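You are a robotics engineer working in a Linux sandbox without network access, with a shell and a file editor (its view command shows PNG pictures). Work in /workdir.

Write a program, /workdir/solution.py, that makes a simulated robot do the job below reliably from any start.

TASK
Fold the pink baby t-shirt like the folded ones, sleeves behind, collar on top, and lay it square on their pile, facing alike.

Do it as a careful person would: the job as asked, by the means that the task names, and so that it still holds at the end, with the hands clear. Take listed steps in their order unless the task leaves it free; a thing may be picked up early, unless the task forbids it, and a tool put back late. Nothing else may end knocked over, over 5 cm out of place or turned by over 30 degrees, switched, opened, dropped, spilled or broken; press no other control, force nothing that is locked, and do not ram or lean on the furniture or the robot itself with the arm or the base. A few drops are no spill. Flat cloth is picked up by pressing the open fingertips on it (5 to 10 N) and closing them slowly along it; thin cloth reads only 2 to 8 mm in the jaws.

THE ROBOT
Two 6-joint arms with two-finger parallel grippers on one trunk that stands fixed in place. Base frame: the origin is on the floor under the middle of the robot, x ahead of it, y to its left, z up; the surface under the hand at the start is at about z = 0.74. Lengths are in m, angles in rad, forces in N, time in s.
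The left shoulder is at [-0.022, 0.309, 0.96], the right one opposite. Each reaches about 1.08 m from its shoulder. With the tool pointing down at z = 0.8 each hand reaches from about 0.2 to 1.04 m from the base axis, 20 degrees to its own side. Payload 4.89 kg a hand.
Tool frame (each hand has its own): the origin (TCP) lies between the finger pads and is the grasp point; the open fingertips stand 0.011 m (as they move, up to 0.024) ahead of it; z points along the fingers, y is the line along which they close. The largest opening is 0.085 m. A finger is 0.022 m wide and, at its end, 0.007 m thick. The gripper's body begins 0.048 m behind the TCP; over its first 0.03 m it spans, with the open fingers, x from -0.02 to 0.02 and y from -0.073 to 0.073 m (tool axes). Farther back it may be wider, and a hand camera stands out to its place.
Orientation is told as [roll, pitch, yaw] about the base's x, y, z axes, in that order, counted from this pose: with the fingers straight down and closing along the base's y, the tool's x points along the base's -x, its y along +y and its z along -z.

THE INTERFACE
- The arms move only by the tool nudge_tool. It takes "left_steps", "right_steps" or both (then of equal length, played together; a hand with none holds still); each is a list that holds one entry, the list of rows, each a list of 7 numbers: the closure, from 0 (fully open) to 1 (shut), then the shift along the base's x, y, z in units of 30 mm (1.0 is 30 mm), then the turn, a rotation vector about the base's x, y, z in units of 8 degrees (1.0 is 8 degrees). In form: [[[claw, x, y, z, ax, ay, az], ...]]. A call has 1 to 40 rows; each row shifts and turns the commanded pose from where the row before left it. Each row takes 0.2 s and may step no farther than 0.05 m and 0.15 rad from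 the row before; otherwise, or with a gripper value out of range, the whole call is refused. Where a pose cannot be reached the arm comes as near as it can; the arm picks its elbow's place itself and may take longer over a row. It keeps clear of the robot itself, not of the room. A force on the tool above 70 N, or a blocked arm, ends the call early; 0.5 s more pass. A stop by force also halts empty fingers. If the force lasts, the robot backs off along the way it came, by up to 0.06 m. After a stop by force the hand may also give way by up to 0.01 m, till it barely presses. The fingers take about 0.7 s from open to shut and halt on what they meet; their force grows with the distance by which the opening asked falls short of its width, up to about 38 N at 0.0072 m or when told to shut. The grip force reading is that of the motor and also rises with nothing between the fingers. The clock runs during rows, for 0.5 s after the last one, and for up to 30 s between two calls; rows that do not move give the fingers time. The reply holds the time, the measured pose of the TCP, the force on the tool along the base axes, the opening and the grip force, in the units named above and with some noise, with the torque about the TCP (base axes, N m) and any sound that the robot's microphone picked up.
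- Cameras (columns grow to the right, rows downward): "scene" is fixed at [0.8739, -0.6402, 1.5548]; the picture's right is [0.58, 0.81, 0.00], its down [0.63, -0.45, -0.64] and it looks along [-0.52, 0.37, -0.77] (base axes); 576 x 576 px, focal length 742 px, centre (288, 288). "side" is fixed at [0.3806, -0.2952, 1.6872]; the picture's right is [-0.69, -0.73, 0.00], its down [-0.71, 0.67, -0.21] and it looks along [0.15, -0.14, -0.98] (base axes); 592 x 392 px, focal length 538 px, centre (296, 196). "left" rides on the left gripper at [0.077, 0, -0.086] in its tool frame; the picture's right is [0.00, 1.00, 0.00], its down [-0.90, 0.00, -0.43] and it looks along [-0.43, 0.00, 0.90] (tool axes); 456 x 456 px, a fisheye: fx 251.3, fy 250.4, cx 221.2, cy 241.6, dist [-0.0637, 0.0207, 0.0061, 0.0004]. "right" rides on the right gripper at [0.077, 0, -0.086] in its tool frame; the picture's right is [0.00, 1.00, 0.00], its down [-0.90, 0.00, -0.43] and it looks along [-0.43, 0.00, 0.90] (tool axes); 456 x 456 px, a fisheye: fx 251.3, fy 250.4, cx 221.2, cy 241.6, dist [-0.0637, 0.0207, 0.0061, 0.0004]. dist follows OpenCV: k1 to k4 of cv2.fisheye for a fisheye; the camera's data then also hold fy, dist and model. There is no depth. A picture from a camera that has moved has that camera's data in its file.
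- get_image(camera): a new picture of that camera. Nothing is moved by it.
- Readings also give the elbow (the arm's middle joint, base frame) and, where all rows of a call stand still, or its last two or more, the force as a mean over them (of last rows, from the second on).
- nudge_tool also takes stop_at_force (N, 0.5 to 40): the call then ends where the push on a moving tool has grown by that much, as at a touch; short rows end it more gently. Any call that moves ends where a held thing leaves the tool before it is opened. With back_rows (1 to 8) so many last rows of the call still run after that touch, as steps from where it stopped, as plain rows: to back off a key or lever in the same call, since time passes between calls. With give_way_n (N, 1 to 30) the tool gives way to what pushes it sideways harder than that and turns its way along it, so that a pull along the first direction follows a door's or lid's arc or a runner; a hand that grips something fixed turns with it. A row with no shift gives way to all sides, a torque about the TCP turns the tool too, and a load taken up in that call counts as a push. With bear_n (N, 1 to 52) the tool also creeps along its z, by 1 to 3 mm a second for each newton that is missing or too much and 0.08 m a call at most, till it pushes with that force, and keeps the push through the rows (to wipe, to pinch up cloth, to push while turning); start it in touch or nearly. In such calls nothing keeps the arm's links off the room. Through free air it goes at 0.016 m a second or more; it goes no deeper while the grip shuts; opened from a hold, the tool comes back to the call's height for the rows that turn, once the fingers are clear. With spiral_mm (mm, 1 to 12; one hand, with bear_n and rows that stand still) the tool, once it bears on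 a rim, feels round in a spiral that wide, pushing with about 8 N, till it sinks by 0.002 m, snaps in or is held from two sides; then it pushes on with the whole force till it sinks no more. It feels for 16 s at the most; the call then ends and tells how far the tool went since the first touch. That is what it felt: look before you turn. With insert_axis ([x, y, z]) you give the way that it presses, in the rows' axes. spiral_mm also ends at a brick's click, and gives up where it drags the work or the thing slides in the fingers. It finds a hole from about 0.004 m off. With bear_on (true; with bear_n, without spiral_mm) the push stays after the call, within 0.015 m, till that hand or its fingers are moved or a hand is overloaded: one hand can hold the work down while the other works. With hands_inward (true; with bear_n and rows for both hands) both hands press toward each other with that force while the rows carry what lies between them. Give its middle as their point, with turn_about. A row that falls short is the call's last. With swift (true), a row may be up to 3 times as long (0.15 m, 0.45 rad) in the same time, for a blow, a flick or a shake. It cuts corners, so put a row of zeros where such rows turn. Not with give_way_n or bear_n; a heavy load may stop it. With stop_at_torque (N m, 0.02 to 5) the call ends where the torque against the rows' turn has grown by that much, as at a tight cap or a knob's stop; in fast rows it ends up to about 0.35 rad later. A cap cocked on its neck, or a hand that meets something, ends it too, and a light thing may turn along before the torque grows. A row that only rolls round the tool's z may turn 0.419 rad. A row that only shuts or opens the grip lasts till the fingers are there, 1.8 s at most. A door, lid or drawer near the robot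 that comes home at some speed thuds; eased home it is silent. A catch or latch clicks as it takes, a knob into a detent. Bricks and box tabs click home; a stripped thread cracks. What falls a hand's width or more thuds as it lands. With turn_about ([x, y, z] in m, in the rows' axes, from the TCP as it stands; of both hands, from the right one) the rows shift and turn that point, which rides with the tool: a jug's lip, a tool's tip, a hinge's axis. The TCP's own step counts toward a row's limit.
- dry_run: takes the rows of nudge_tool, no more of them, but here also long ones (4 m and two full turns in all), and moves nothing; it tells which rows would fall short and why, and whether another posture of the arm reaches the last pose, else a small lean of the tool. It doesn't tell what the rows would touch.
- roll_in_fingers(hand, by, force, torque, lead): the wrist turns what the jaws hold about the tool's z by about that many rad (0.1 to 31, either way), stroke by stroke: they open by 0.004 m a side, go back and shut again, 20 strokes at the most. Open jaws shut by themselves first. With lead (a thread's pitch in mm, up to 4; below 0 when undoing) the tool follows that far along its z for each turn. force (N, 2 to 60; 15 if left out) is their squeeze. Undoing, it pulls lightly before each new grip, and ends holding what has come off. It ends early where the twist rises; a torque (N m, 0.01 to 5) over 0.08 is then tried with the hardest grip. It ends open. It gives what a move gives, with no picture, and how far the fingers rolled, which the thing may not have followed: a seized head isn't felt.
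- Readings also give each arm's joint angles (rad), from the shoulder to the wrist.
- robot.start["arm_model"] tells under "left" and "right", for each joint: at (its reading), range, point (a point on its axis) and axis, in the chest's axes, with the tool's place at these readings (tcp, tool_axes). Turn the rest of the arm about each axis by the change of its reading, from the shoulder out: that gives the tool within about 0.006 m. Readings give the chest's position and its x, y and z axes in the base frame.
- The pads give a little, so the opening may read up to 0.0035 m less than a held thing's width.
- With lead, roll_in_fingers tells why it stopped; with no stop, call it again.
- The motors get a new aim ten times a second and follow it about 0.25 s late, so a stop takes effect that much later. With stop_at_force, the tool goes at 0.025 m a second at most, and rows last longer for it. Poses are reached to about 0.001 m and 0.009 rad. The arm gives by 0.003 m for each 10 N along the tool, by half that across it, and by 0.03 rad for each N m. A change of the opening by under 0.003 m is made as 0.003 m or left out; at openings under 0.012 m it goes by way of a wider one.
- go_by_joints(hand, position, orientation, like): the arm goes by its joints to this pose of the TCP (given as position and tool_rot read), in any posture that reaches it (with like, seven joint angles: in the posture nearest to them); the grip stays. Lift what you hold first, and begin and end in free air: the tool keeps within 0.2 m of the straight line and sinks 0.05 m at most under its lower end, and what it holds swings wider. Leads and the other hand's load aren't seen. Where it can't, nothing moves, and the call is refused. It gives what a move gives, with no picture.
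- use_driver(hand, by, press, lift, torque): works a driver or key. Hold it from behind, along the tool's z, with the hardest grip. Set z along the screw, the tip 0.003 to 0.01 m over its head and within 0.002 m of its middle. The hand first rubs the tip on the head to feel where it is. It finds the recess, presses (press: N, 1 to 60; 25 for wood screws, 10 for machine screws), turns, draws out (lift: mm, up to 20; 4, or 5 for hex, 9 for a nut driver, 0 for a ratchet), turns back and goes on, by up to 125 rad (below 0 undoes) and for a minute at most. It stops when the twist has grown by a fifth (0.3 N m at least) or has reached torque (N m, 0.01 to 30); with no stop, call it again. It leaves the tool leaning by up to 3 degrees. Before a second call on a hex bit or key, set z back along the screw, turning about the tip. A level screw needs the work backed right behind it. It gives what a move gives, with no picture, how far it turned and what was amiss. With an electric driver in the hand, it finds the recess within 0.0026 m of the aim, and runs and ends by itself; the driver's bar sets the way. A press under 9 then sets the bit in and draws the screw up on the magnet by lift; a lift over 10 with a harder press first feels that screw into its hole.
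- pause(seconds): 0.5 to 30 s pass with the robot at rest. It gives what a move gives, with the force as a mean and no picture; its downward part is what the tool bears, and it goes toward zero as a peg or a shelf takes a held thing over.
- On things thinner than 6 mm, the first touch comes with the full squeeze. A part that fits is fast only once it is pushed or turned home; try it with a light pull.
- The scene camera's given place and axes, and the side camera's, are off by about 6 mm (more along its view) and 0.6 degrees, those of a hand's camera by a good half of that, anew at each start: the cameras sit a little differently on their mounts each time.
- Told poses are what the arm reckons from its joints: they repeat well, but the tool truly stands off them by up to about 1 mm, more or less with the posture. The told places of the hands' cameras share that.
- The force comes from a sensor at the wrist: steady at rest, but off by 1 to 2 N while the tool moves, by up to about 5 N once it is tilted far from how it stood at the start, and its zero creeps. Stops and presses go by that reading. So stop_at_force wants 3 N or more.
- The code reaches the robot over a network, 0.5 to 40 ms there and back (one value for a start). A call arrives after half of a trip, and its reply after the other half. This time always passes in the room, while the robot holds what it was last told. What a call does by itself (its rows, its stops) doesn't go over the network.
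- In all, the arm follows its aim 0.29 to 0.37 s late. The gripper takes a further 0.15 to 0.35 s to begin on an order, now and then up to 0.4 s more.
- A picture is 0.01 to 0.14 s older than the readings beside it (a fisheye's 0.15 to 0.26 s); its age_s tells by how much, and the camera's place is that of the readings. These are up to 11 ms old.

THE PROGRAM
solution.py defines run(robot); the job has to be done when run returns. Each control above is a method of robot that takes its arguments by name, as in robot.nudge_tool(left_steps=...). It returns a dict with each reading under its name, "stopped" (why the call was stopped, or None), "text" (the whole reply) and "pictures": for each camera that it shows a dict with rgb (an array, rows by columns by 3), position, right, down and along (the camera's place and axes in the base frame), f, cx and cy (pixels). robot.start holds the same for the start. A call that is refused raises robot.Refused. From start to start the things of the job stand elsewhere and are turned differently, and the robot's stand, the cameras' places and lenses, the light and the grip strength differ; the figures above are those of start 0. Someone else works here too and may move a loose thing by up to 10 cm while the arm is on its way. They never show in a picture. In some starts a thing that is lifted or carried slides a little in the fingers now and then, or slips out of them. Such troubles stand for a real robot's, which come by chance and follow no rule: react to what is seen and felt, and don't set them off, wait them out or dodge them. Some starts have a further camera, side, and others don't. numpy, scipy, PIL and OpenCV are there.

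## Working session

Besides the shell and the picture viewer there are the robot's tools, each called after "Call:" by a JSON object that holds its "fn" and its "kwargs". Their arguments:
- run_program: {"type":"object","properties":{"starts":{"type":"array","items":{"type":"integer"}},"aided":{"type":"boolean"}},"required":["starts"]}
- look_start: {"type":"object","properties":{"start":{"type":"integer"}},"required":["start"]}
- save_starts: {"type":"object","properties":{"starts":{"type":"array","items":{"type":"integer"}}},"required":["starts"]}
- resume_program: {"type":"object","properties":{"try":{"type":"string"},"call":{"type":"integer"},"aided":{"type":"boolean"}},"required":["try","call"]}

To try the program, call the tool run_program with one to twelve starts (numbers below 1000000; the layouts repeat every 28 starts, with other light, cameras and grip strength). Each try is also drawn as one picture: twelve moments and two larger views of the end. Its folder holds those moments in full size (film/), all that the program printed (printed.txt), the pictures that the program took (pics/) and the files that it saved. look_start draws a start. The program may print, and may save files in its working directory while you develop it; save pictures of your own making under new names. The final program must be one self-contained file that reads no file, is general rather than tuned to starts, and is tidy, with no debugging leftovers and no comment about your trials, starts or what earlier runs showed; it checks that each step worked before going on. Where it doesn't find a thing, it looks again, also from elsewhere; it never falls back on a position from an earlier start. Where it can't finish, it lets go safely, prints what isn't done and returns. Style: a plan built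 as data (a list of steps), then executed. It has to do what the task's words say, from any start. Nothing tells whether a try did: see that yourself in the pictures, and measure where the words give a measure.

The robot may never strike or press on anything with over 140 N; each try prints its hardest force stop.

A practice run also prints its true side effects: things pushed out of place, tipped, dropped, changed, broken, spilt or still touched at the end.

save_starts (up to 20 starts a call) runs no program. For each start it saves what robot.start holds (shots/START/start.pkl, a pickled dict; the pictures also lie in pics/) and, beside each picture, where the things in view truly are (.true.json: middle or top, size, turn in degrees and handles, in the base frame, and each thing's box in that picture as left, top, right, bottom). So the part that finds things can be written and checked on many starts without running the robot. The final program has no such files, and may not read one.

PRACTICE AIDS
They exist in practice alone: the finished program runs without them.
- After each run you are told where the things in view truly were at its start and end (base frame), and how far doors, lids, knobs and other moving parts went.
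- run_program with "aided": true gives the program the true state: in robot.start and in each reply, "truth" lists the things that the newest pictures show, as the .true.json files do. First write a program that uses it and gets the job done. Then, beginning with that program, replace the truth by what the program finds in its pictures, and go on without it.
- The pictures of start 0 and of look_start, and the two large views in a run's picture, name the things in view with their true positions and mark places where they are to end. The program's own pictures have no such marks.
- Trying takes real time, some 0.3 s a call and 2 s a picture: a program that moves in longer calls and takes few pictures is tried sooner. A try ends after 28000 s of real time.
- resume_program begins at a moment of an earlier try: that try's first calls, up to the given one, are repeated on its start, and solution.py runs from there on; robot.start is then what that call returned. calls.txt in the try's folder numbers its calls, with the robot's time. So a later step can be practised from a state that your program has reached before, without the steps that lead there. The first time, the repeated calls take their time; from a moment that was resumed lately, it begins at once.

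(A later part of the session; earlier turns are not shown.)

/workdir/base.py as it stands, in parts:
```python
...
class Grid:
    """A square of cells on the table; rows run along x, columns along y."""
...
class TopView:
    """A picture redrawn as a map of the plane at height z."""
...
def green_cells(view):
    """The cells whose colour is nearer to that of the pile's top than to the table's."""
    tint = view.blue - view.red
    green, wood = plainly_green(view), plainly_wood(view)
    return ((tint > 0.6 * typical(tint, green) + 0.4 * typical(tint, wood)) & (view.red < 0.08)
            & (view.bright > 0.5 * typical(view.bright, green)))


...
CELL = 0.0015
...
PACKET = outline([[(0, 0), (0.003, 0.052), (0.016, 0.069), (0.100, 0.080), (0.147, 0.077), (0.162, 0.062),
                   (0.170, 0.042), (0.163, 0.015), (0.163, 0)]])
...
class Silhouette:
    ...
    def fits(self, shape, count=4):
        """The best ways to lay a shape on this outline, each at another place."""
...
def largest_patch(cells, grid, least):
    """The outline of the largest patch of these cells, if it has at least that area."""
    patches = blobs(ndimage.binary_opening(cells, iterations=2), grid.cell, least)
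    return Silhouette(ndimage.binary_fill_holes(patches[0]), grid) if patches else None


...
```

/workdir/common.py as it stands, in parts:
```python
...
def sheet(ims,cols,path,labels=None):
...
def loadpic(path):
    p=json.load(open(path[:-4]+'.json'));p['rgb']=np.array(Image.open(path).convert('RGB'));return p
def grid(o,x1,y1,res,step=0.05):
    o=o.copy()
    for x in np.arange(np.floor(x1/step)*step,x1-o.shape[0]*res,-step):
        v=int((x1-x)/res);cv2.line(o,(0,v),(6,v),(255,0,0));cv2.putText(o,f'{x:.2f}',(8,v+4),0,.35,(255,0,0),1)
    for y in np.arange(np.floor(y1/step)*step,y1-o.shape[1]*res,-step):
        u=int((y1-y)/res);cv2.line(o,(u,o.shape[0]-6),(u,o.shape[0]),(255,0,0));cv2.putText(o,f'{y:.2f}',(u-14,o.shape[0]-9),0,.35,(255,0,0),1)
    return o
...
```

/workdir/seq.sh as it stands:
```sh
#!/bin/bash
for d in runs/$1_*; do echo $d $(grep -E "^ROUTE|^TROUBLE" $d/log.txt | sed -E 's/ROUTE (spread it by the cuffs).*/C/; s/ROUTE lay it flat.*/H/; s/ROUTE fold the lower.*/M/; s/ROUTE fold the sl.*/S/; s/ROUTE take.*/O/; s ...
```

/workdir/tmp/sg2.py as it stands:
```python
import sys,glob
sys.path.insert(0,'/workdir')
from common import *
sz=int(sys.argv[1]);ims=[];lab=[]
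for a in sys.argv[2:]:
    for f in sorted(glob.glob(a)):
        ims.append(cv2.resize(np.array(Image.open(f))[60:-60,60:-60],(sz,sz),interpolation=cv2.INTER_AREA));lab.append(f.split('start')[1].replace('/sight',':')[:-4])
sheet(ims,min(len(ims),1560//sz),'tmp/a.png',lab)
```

```bash
cd /workdir; ./seq.sh 045; python ends.py 45; cp tmp/a.png tmp/a1.png; grep -E "^PILE|^TOP|^ROUTE" runs/045_start147/log.txt | cut -c1-200; cd tmp; python mkst.py 045_start143 045_start153 045_start164
```

```text
runs/045_start140 C H M S PACKET [0.18 0.167] [[-0.002, 0.012], [0.007, -0.005]] fill 0.898 green 0.0000 [0.079 0.002] TOPZ []
runs/045_start143 C H M S O F F E F F A F F A F F A F H M S PACKET [0.179 0.177] [[-0.009, 0.024], [0.013, -0.007]] fill 0.829 green 0.0001 [ 0.089 -0.007] PACKET [0.181 0.161] [[-0.002, 0.002], [0.008, -0.002]] fill 0.920 green 0.0000 [0.068 0.007] TOPZ []
runs/045_start147 C H M S PACKET [0.18 0.156] [[0.005, -0.002], [-0.001, -0.002]] fill 0.870 green 0.0003 [0.069 0.007] PILE back [0.00109346 0.00168183]
runs/045_start148 C H M S PACKET [0.179 0.164] [[0.005, 0.015], [-0.002, -0.011]] fill 0.908 green 0.0000 [ 0.073 -0.009] TOPZ []
runs/045_start153 C E F H H M S PACKET [0.186 0.157] [[0.005, 0.008], [0.006, -0.011]] fill 0.872 green 0.0000 [ 0.073 -0.01 ] TOPZ []
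runs/045_start160 C H M S PACKET [0.187 0.168] [[-0.0, 0.003], [0.012, 0.005]] fill 0.900 green 0.0000 [0.084 0.011] TOPZ [] PILE back [0.00198614 0.00560801]
runs/045_start161 C H M S PACKET [0.176 0.164] [[0.006, -0.0], [-0.005, 0.004]] fill 0.896 green 0.0000 [ 0.064 -0.002] TOPZ []
runs/045_start162 C H M S PACKET [0.182 0.168] [[0.009, 0.002], [-0.002, 0.006]] fill 0.918 green 0.0000 [0.063 0.001] TOPZ [] PILE back [-0.00272659 -0.00045527]
runs/045_start163 C H M S PACKET [0.183 0.164] [[0.01, 0.005], [-0.002, -0.001]] fill 0.883 green 0.0000 [ 0.057 -0.006] TOPZ [] PILE back [-0.00363856 -0.01368094]
runs/045_start164 C H M S O F E E C H M S PACKET [0.217 0.169] [[0.034, -0.007], [0.008, 0.017]] fill 0.840 green 0.0000 [0.076 0.01 ] PACKET [0.183 0.161] [[0.002, -0.005], [0.006, 0.006]] fill 0.912 green 0.0000 [0.071 0.011]
runs/045_start165 C H M S PACKET [0.181 0.162] [[0.01, -0.003], [-0.004, 0.005]] fill 0.931 green 0.0000 [0.068 0.008] TOPZ []
runs/045_start167 C H M S PACKET [0.175 0.165] [[0.001, 0.004], [-0.0, 0.001]] fill 0.929 green 0.0000 [ 0.072 -0.002] TOPZ []
140 s -84 96 n -98 71 n@-.07 (-83, 65) @0 (-93, 69) @.04 (-94, 70)
143 s -83 98 n -89 72 n@-.07 (-86, 68) @0 (-88, 71) @.04 (-87, 72)
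147 s -75 83 n -89 96 n@-.07 (-73, 64) @0 (-77, 85) @.04 (-85, 93)
148 s -95 86 n -100 66 n@-.07 (-100, 59) @0 (-97, 62) @.04 (-96, 64)
153 s -100 87 n -95 62 n@-.07 (-83, 58) @0 (-89, 61) @.04 (-94, 59)
160 s -86 101 n -82 87 n@-.07 (-81, 85) @0 (-79, 85) @.04 (-79, 82)
161 s -93 85 n -77 88 n@-.07 (-68, 80) @0 (-76, 87) @.04 (-77, 85)
162 s -93 86 n -92 79 n@-.07 (-89, 79) @0 (-91, 75) @.04 (-91, 72)
163 s -88 92 n -103 62 n@-.07 (-96, 49) @0 (-101, 58) @.04 (-101, 60)
164 s -94 91 n -75 87 n@-.07 (-71, 80) @0 (-74, 86) @.04 (-74, 86)
165 s -103 81 n -82 84 n@-.07 (-79, 77) @0 (-78, 81) @.04 (-77, 83)
167 s -91 87 n -86 80 n@-.07 (-79, 78) @0 (-85, 80) @.04 (-84, 79)
TOP 0.79 0.799900155999687
PILE [0.9148 0.2703] -45.7 0.799900155999687 0.003242587266257033
ROUTE spread it by the cuffs: cost 0.16 pinch [[0.767, 0.065], [0.803, -0.127]] end [[0.643, 0.132], [0.831, -0.194]] lean pinch [0. 0.] max [0. 5.] end [0. 0.] gap 0.070
ROUTE lay it flat by the hem: cost 0.15 pinch [[0.497, -0.047], [0.61, -0.231]] end [[0.496, -0.05], [0.604, -0.237]] lean pinch [0. 0.] max [ 0. 24.] end [0. 0.] gap 0.069
ROUTE fold the lower half behind: cost 0.73 pinch [[0.626, 0.017], [0.728, -0.166]] end [[0.796, -0.024], [0.593, -0.078]] lean pinch [0. 0.] max [28.  0.] end [0. 0.] gap 0.039
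PILE [0.9147 0.2727] -45.5 0.799900155999687 0.0034050220259232446
PILE [0.82 0.16] -127.2 0.799900155999687 0.008277801344171167
ROUTE fold the sleeves behind, onto the pile: cost 0.37 pinch [[0.775, -0.046], [0.807, -0.163]] end [[0.905, 0.172], [0.832, 0.076]] lean pinch [11. 11.] max [22. 25.] end [11. 11.] gap 0.036
PILE back [0.00109346 0.00168183]
```

View /workdir/tmp/a1.png

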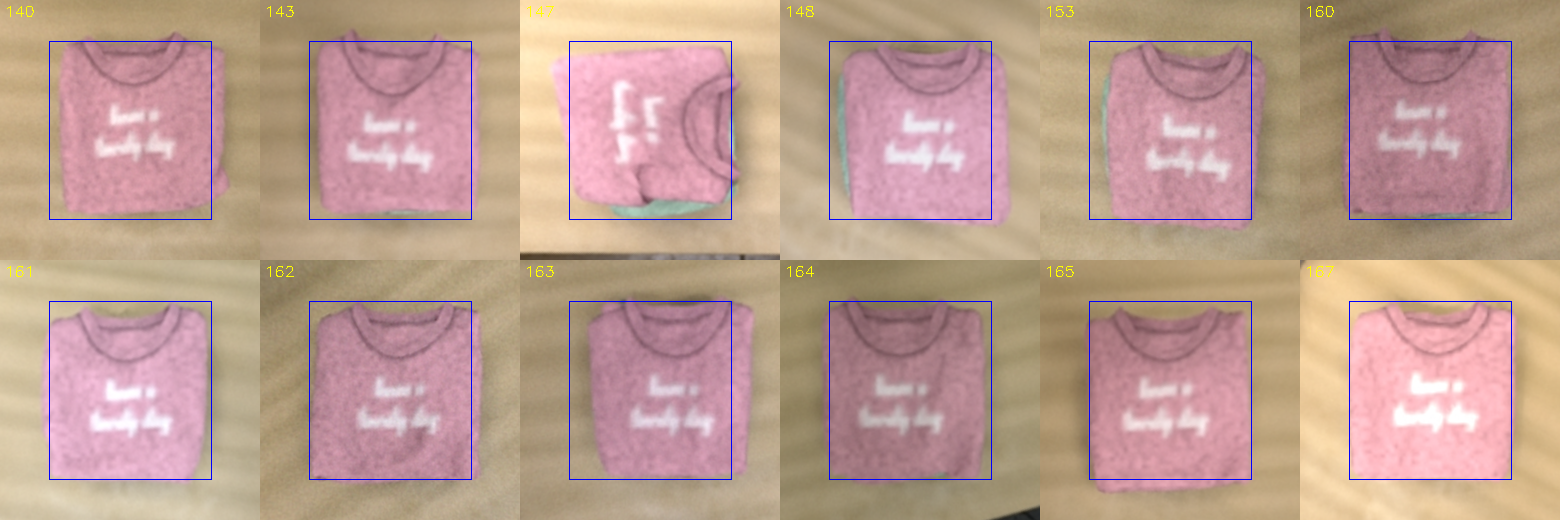

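View /workdir/tmp/a.png

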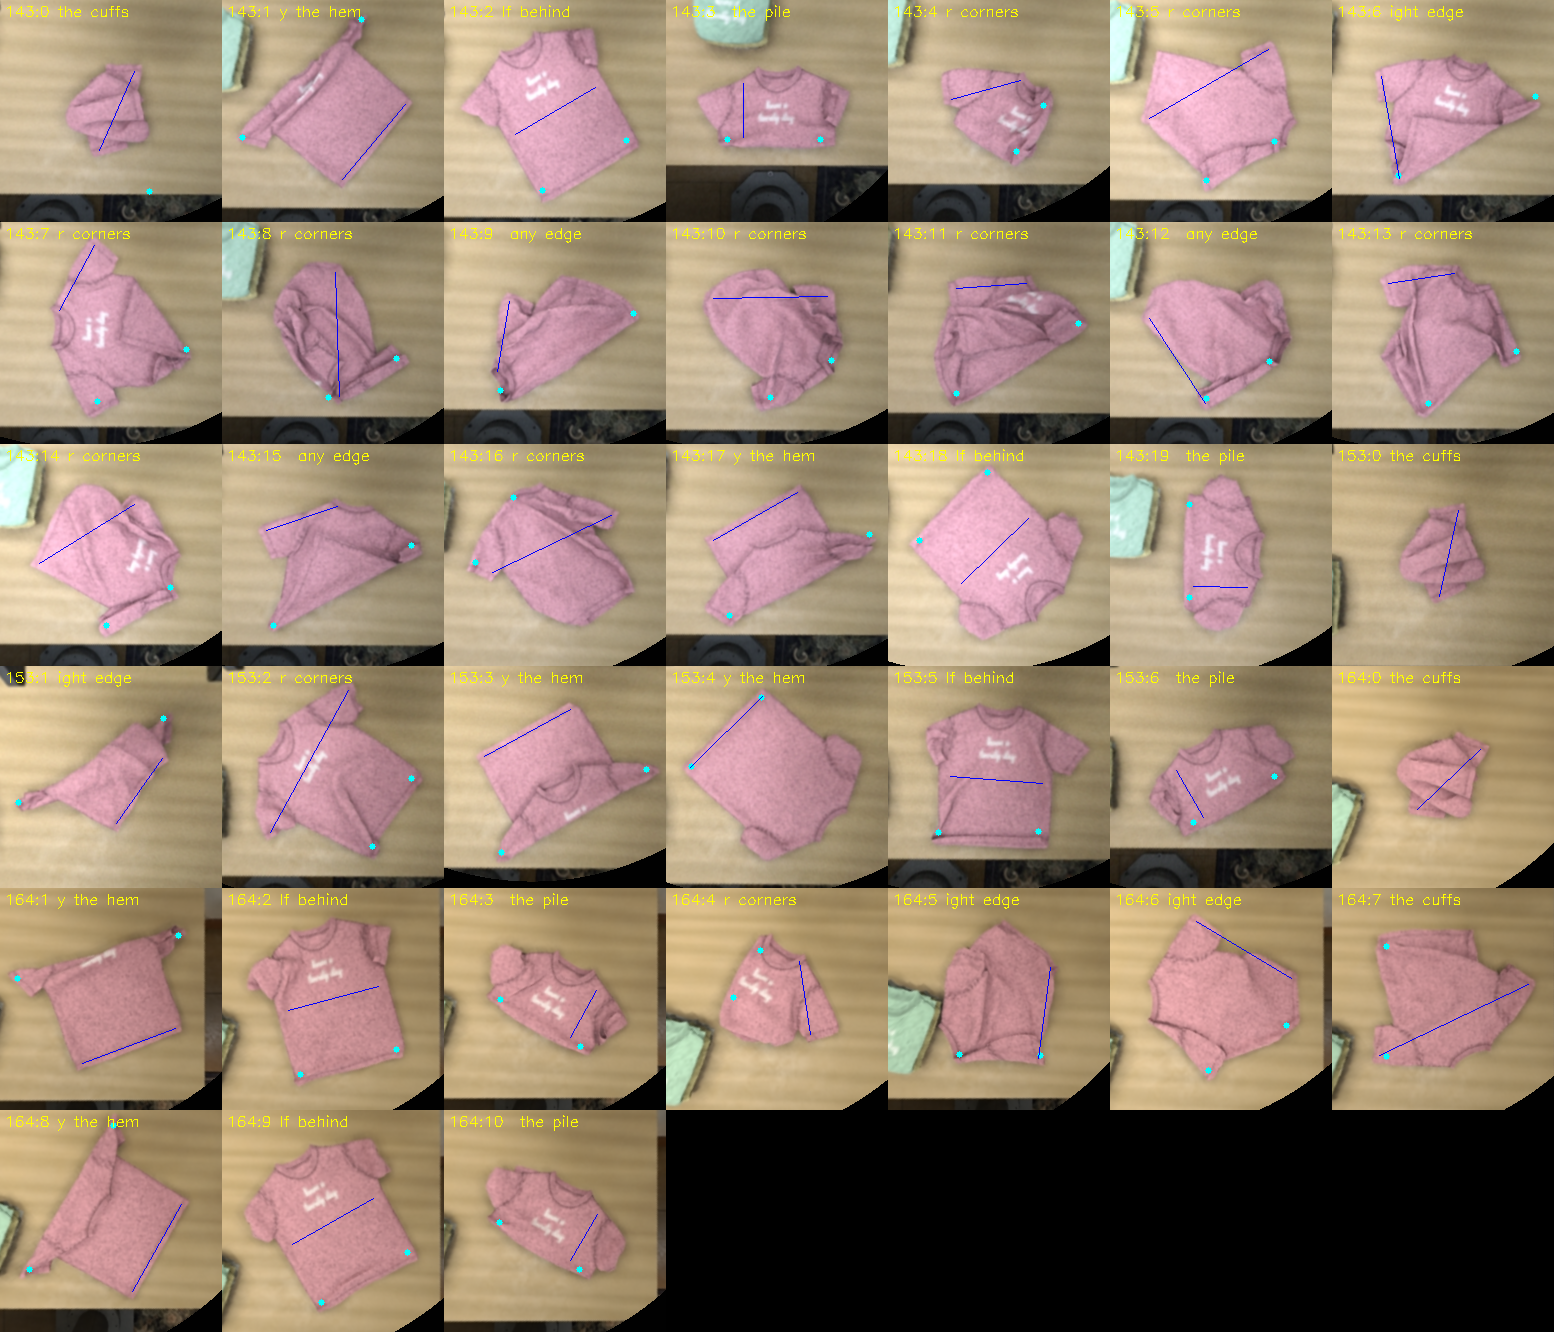

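```bash
cd /workdir/tmp; ls ../runs/045_start147/pics | tr '\n' ' ' | sed 's/[0-9]*_[a-z]*.json//g'; cat > q7.py <<'E'
from env import *
d='../runs/045_start147'
fs=[f for f in sorted(glob.glob(d+'/pics/*.png')) if 'scene' not in f and 'side' not in f and '000_' not in f]
ims=[];lab=[]
for f in fs:
    p=loadpic(f)
    if abs(p['position'][2]-1.16)<.012:
        c=np.array(p['position'][:2]);v=TopView(p,Grid(c,.25,CELL),.792);S=largest_patch(green_cells(v),v.grid,.012)
        im=v.rgb.clip(0,255).astype('u1');t=''
        if S:
            for q in S.rim: im[tuple(np.round((q-S.grid.origin)/CELL).astype(int))]=(255,0,0)
            t=' '.join('%.0f:%.1f'%(np.degrees(x.frame.angle),1000*x.misfit) for x in S.fits(PACKET))
        ims.append(im[::-1,::-1]);lab.append(f[-12:-4]+' '+t)
sheet(ims,4,'a1.png',lab)
E
python q7.py; cd ..; grep -E "^SIGHT|^ROUTE|^PACKET" runs/045_start143/log.txt | cut -c1-200 | head -11;  grep -E "^SIGHT|^ROUTE|^PACKET" runs/045_start164/log.txt | cut -c1-200 | head -11; python tmp/sg2.py 480 'runs/045_start143/sight0[345].png' 'runs/045_start164/sight0[345].png'
```

```text
 000_left.png  000_right.png  000_scene.png  000_side.png  002_left.png  004_left.png  013_right.png  016_left.png  017_right.png  031_right.png  033_left.png  034_right.png  046_right.png  049_left.png  050_right.png  061_right.png  063_left.png  069_left.png  072_left.png  073_right.png  088_left.png  093_left.png  095_left.png  097_scene.png SIGHT 1 centre [ 0.602 -0.334] area 0.0268 white 0.00000
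ROUTE spread it by the cuffs: cost 0.34 pinch [[0.514, -0.308], [0.691, -0.387]] end [[0.574, -0.037], [0.84, -0.302]] lean pinch [ 0. 11.] max [14. 11.] end [ 0. 11.] gap 0.024
SIGHT 2 centre [ 0.633 -0.239] area 0.0684 white 0.00072 hem 4.8 (0.555 -0.342 51)
ROUTE lay it flat by the hem: cost 0.25 pinch [[0.478, -0.261], [0.648, -0.401]] end [[0.475, -0.288], [0.585, -0.478]] lean pinch [0. 0.] max [19.  9.] end [0. 0.] gap 0.027
SIGHT 3 centre [ 0.654 -0.315] area 0.0896 white 0.00166 hem 4.6 (0.509 -0.402 31) flat 5.5 (0.510 -0.402 31)
ROUTE fold the lower half behind: cost 1.30 pinch [[0.601, -0.226], [0.708, -0.407]] end [[0.474, 0.044], [0.474, -0.166]] lean pinch [0. 0.] max [0. 0.] end [0. 0.] gap 0.064
SIGHT 4 centre [ 0.538 -0.068] area 0.0477 white 0.00139 hem 15.7 (0.454 -0.069 -0) half 8.1 (0.456 -0.078 0)
ROUTE fold the sleeves behind, onto the pile: cost 1.03 pinch [[0.478, 0.008], [0.599, 0.008]] end [[0.713, 0.086], [0.834, 0.079]] lean pinch [24. 11.] max [24. 29.] end [24.  8.] gap 0.023
SIGHT 5 centre [0.776 0.013] area 0.0262 white 0.00145
PACKET [0.179 0.177] [[-0.009, 0.024], [0.013, -0.007]] fill 0.829 green 0.0001 [ 0.089 -0.007]
ROUTE take it off the pile: cost 1.79 pinch [[0.707, -0.029], [0.828, -0.036]] end [[0.49, -0.287], [0.594, -0.348]] lean pinch [19.  5.] max [19. 24.] end [19. 19.] gap 0.025
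SIGHT 1 centre [ 0.577 -0.098] area 0.0274 white 0.00000
ROUTE spread it by the cuffs: cost 0.11 pinch [[0.505, -0.04], [0.639, -0.183]] end [[0.593, 0.047], [0.69, -0.316]] lean pinch [0. 0.] max [0. 0.] end [0. 0.] gap 0.072
SIGHT 2 centre [ 0.549 -0.164] area 0.0676 white 0.00014 hem 4.1 (0.431 -0.210 21)
ROUTE lay it flat by the hem: cost 0.11 pinch [[0.403, -0.1], [0.481, -0.309]] end [[0.423, -0.061], [0.481, -0.277]] lean pinch [0. 0.] max [5. 0.] end [0. 0.] gap 0.077
SIGHT 3 centre [ 0.594 -0.134] area 0.0890 white 0.00119 hem 4.6 (0.432 -0.177 15) flat 6.8 (0.432 -0.178 15)
ROUTE fold the lower half behind: cost 0.44 pinch [[0.567, -0.033], [0.621, -0.236]] end [[0.543, -0.019], [0.438, -0.201]] lean pinch [0. 0.] max [0. 0.] end [0. 0.] gap 0.064
SIGHT 4 centre [ 0.544 -0.144] area 0.0481 white 0.00125 hem 19.1 (0.471 -0.101 -30) half 7.3 (0.470 -0.109 -29)
ROUTE fold the sleeves behind, onto the pile: cost 0.31 pinch [[0.457, -0.178], [0.563, -0.236]] end [[0.411, 0.128], [0.528, 0.097]] lean pinch [11. 11.] max [11. 11.] end [11. 11.] gap 0.040
SIGHT 5 centre [0.481 0.185] area 0.0309 white 0.00159 half 27.9 (0.509 0.262 -106)
PACKET [0.217 0.169] [[0.034, -0.007], [0.008, 0.017]] fill 0.840 green 0.0000 [0.076 0.01 ]
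ROUTE take it off the pile: cost 0.67 pinch [[0.441, 0.24], [0.557, 0.208]] end [[0.611, 0.033], [0.715, -0.027]] lean pinch [11. 11.] max [11. 11.] end [11. 11.] gap 0.036
```

View /workdir/tmp/a1.png

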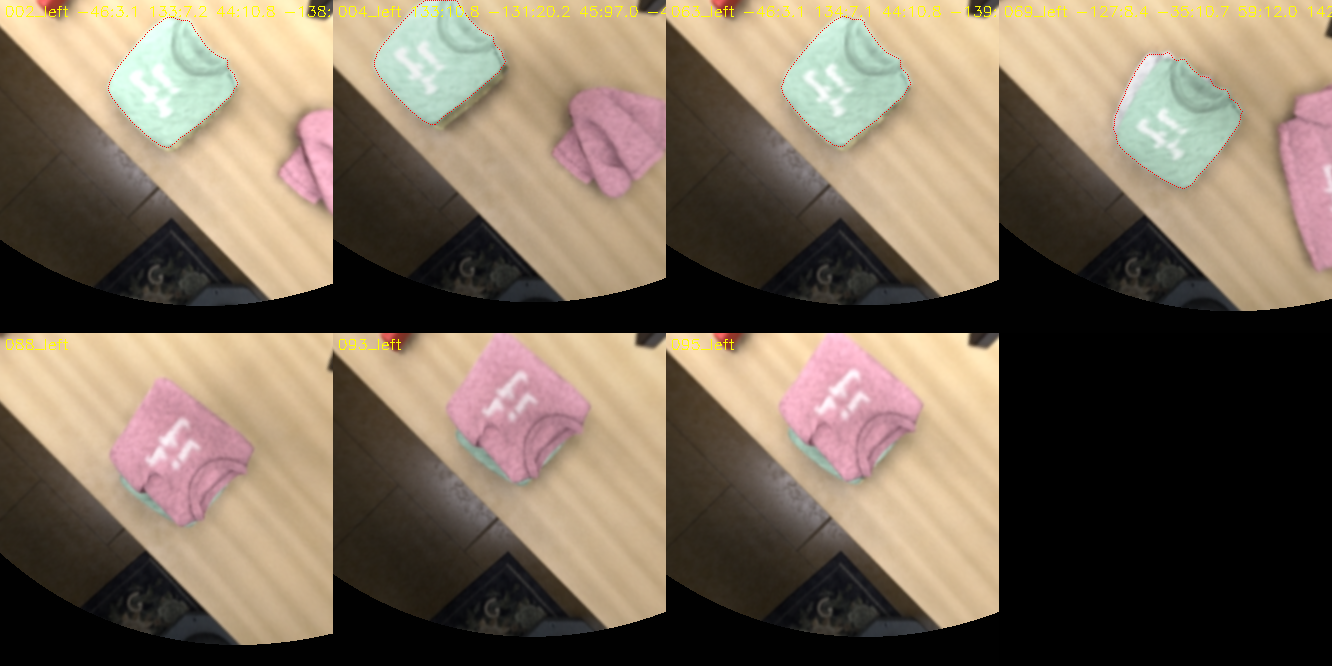

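View /workdir/tmp/a.png

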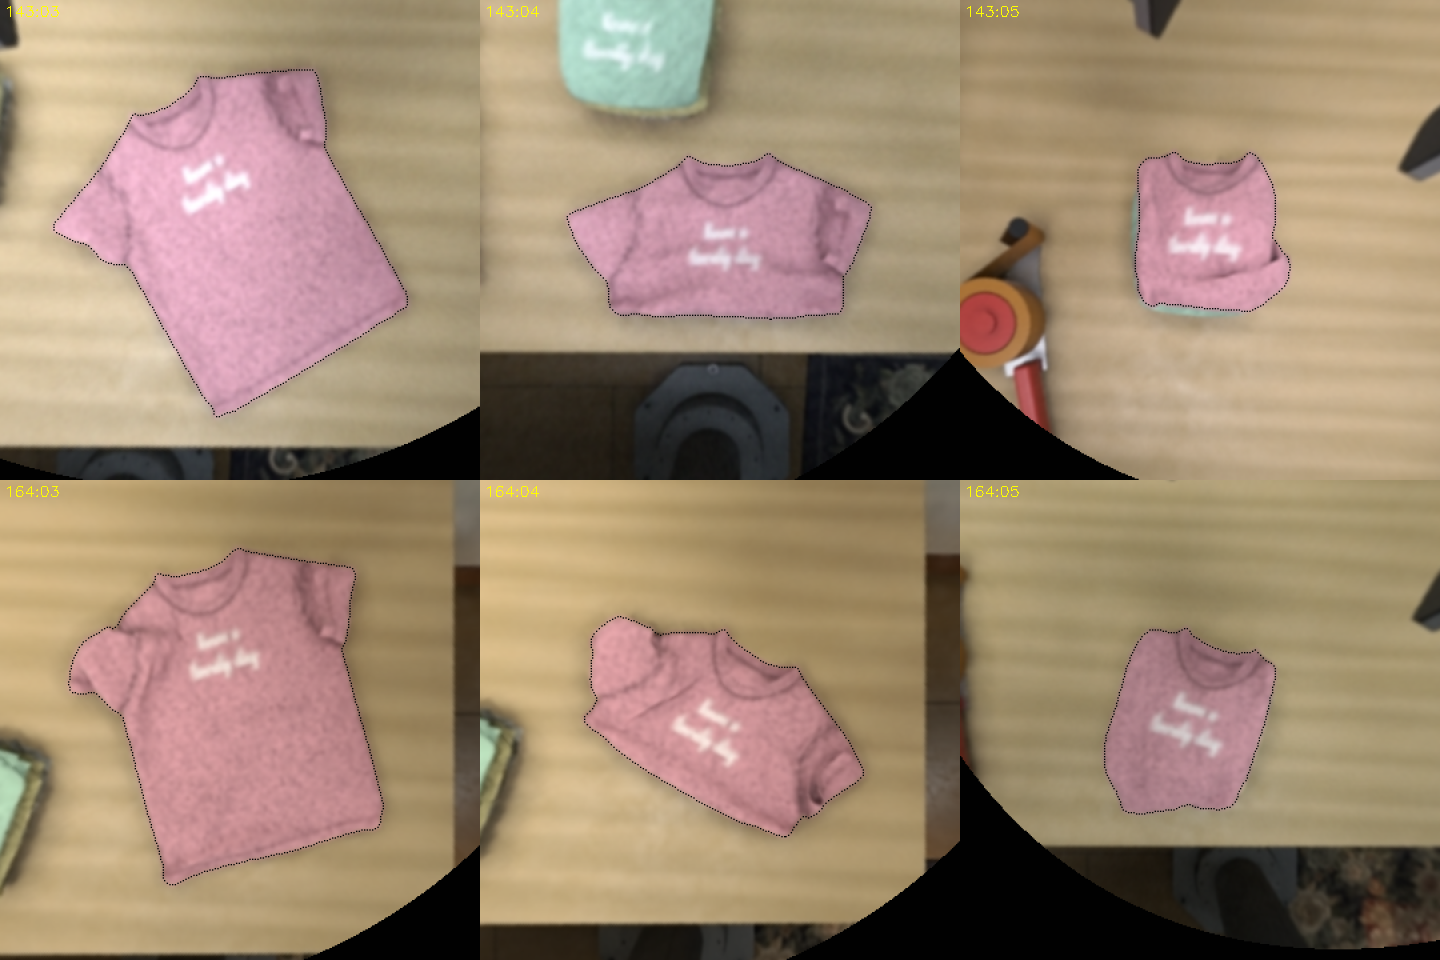

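```bash
cd /workdir; ls; wc -l src/*.py; cat mk.sh; cat fin.py
```

```text
base.py
base_old.py
common.py
ends.py
fin.py
final.py
lib0.py
mk.sh
pics
rows.py
runs
sc.py
seq.sh
sg.py
shots
solution.py
src
src_old
src_v2
src_v3
src_v4
src_v5
src_v6
start0
stats.py
tmp
view.py
   49 src/a_head.py
  121 src/b_arm.py
  119 src/c_move.py
  118 src/d_see.py
   29 src/debug.py
  177 src/e_shape.py
  182 src/f_plan.py
  204 src/g_route.py
  290 src/h_job.py
 1289 total
#!/bin/bash
cd /workdir && cat src/[a-z]_*.py src/debug.py > base.py
import glob,re
s=''.join(open(f).read() for f in sorted(glob.glob('/workdir/src/[a-z]_*.py')))
s='\n'.join(l for l in s.split('\n') if not l.strip().startswith('DEBUG and'))
s=s.replace("            except Trouble as trouble:\n                self.let_go()","            except Trouble:\n                self.let_go()")
s=s.rstrip('\n')+'\n'
assert 'DEBUG' not in s and 'debug' not in s and 'log(' not in s.replace('np.log(','')
open('/workdir/final.py','w').write(s)
for i,l in enumerate(s.split('\n')):
    if len(l)>120: print('long',i+1,len(l))
names=re.findall(r'^(?:def|class) (\w+)|^    def (\w+)|^([A-Z_]+(?:, [A-Z_]+)*) =',s,re.M)
for t in names:
    for n in ''.join(t).split(', '):
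        if len(re.findall(r'\b'+n+r'\b',s))<2 and n not in('run','__init__'): print('unused',n)
print(len(s.split('\n')),'lines')
```

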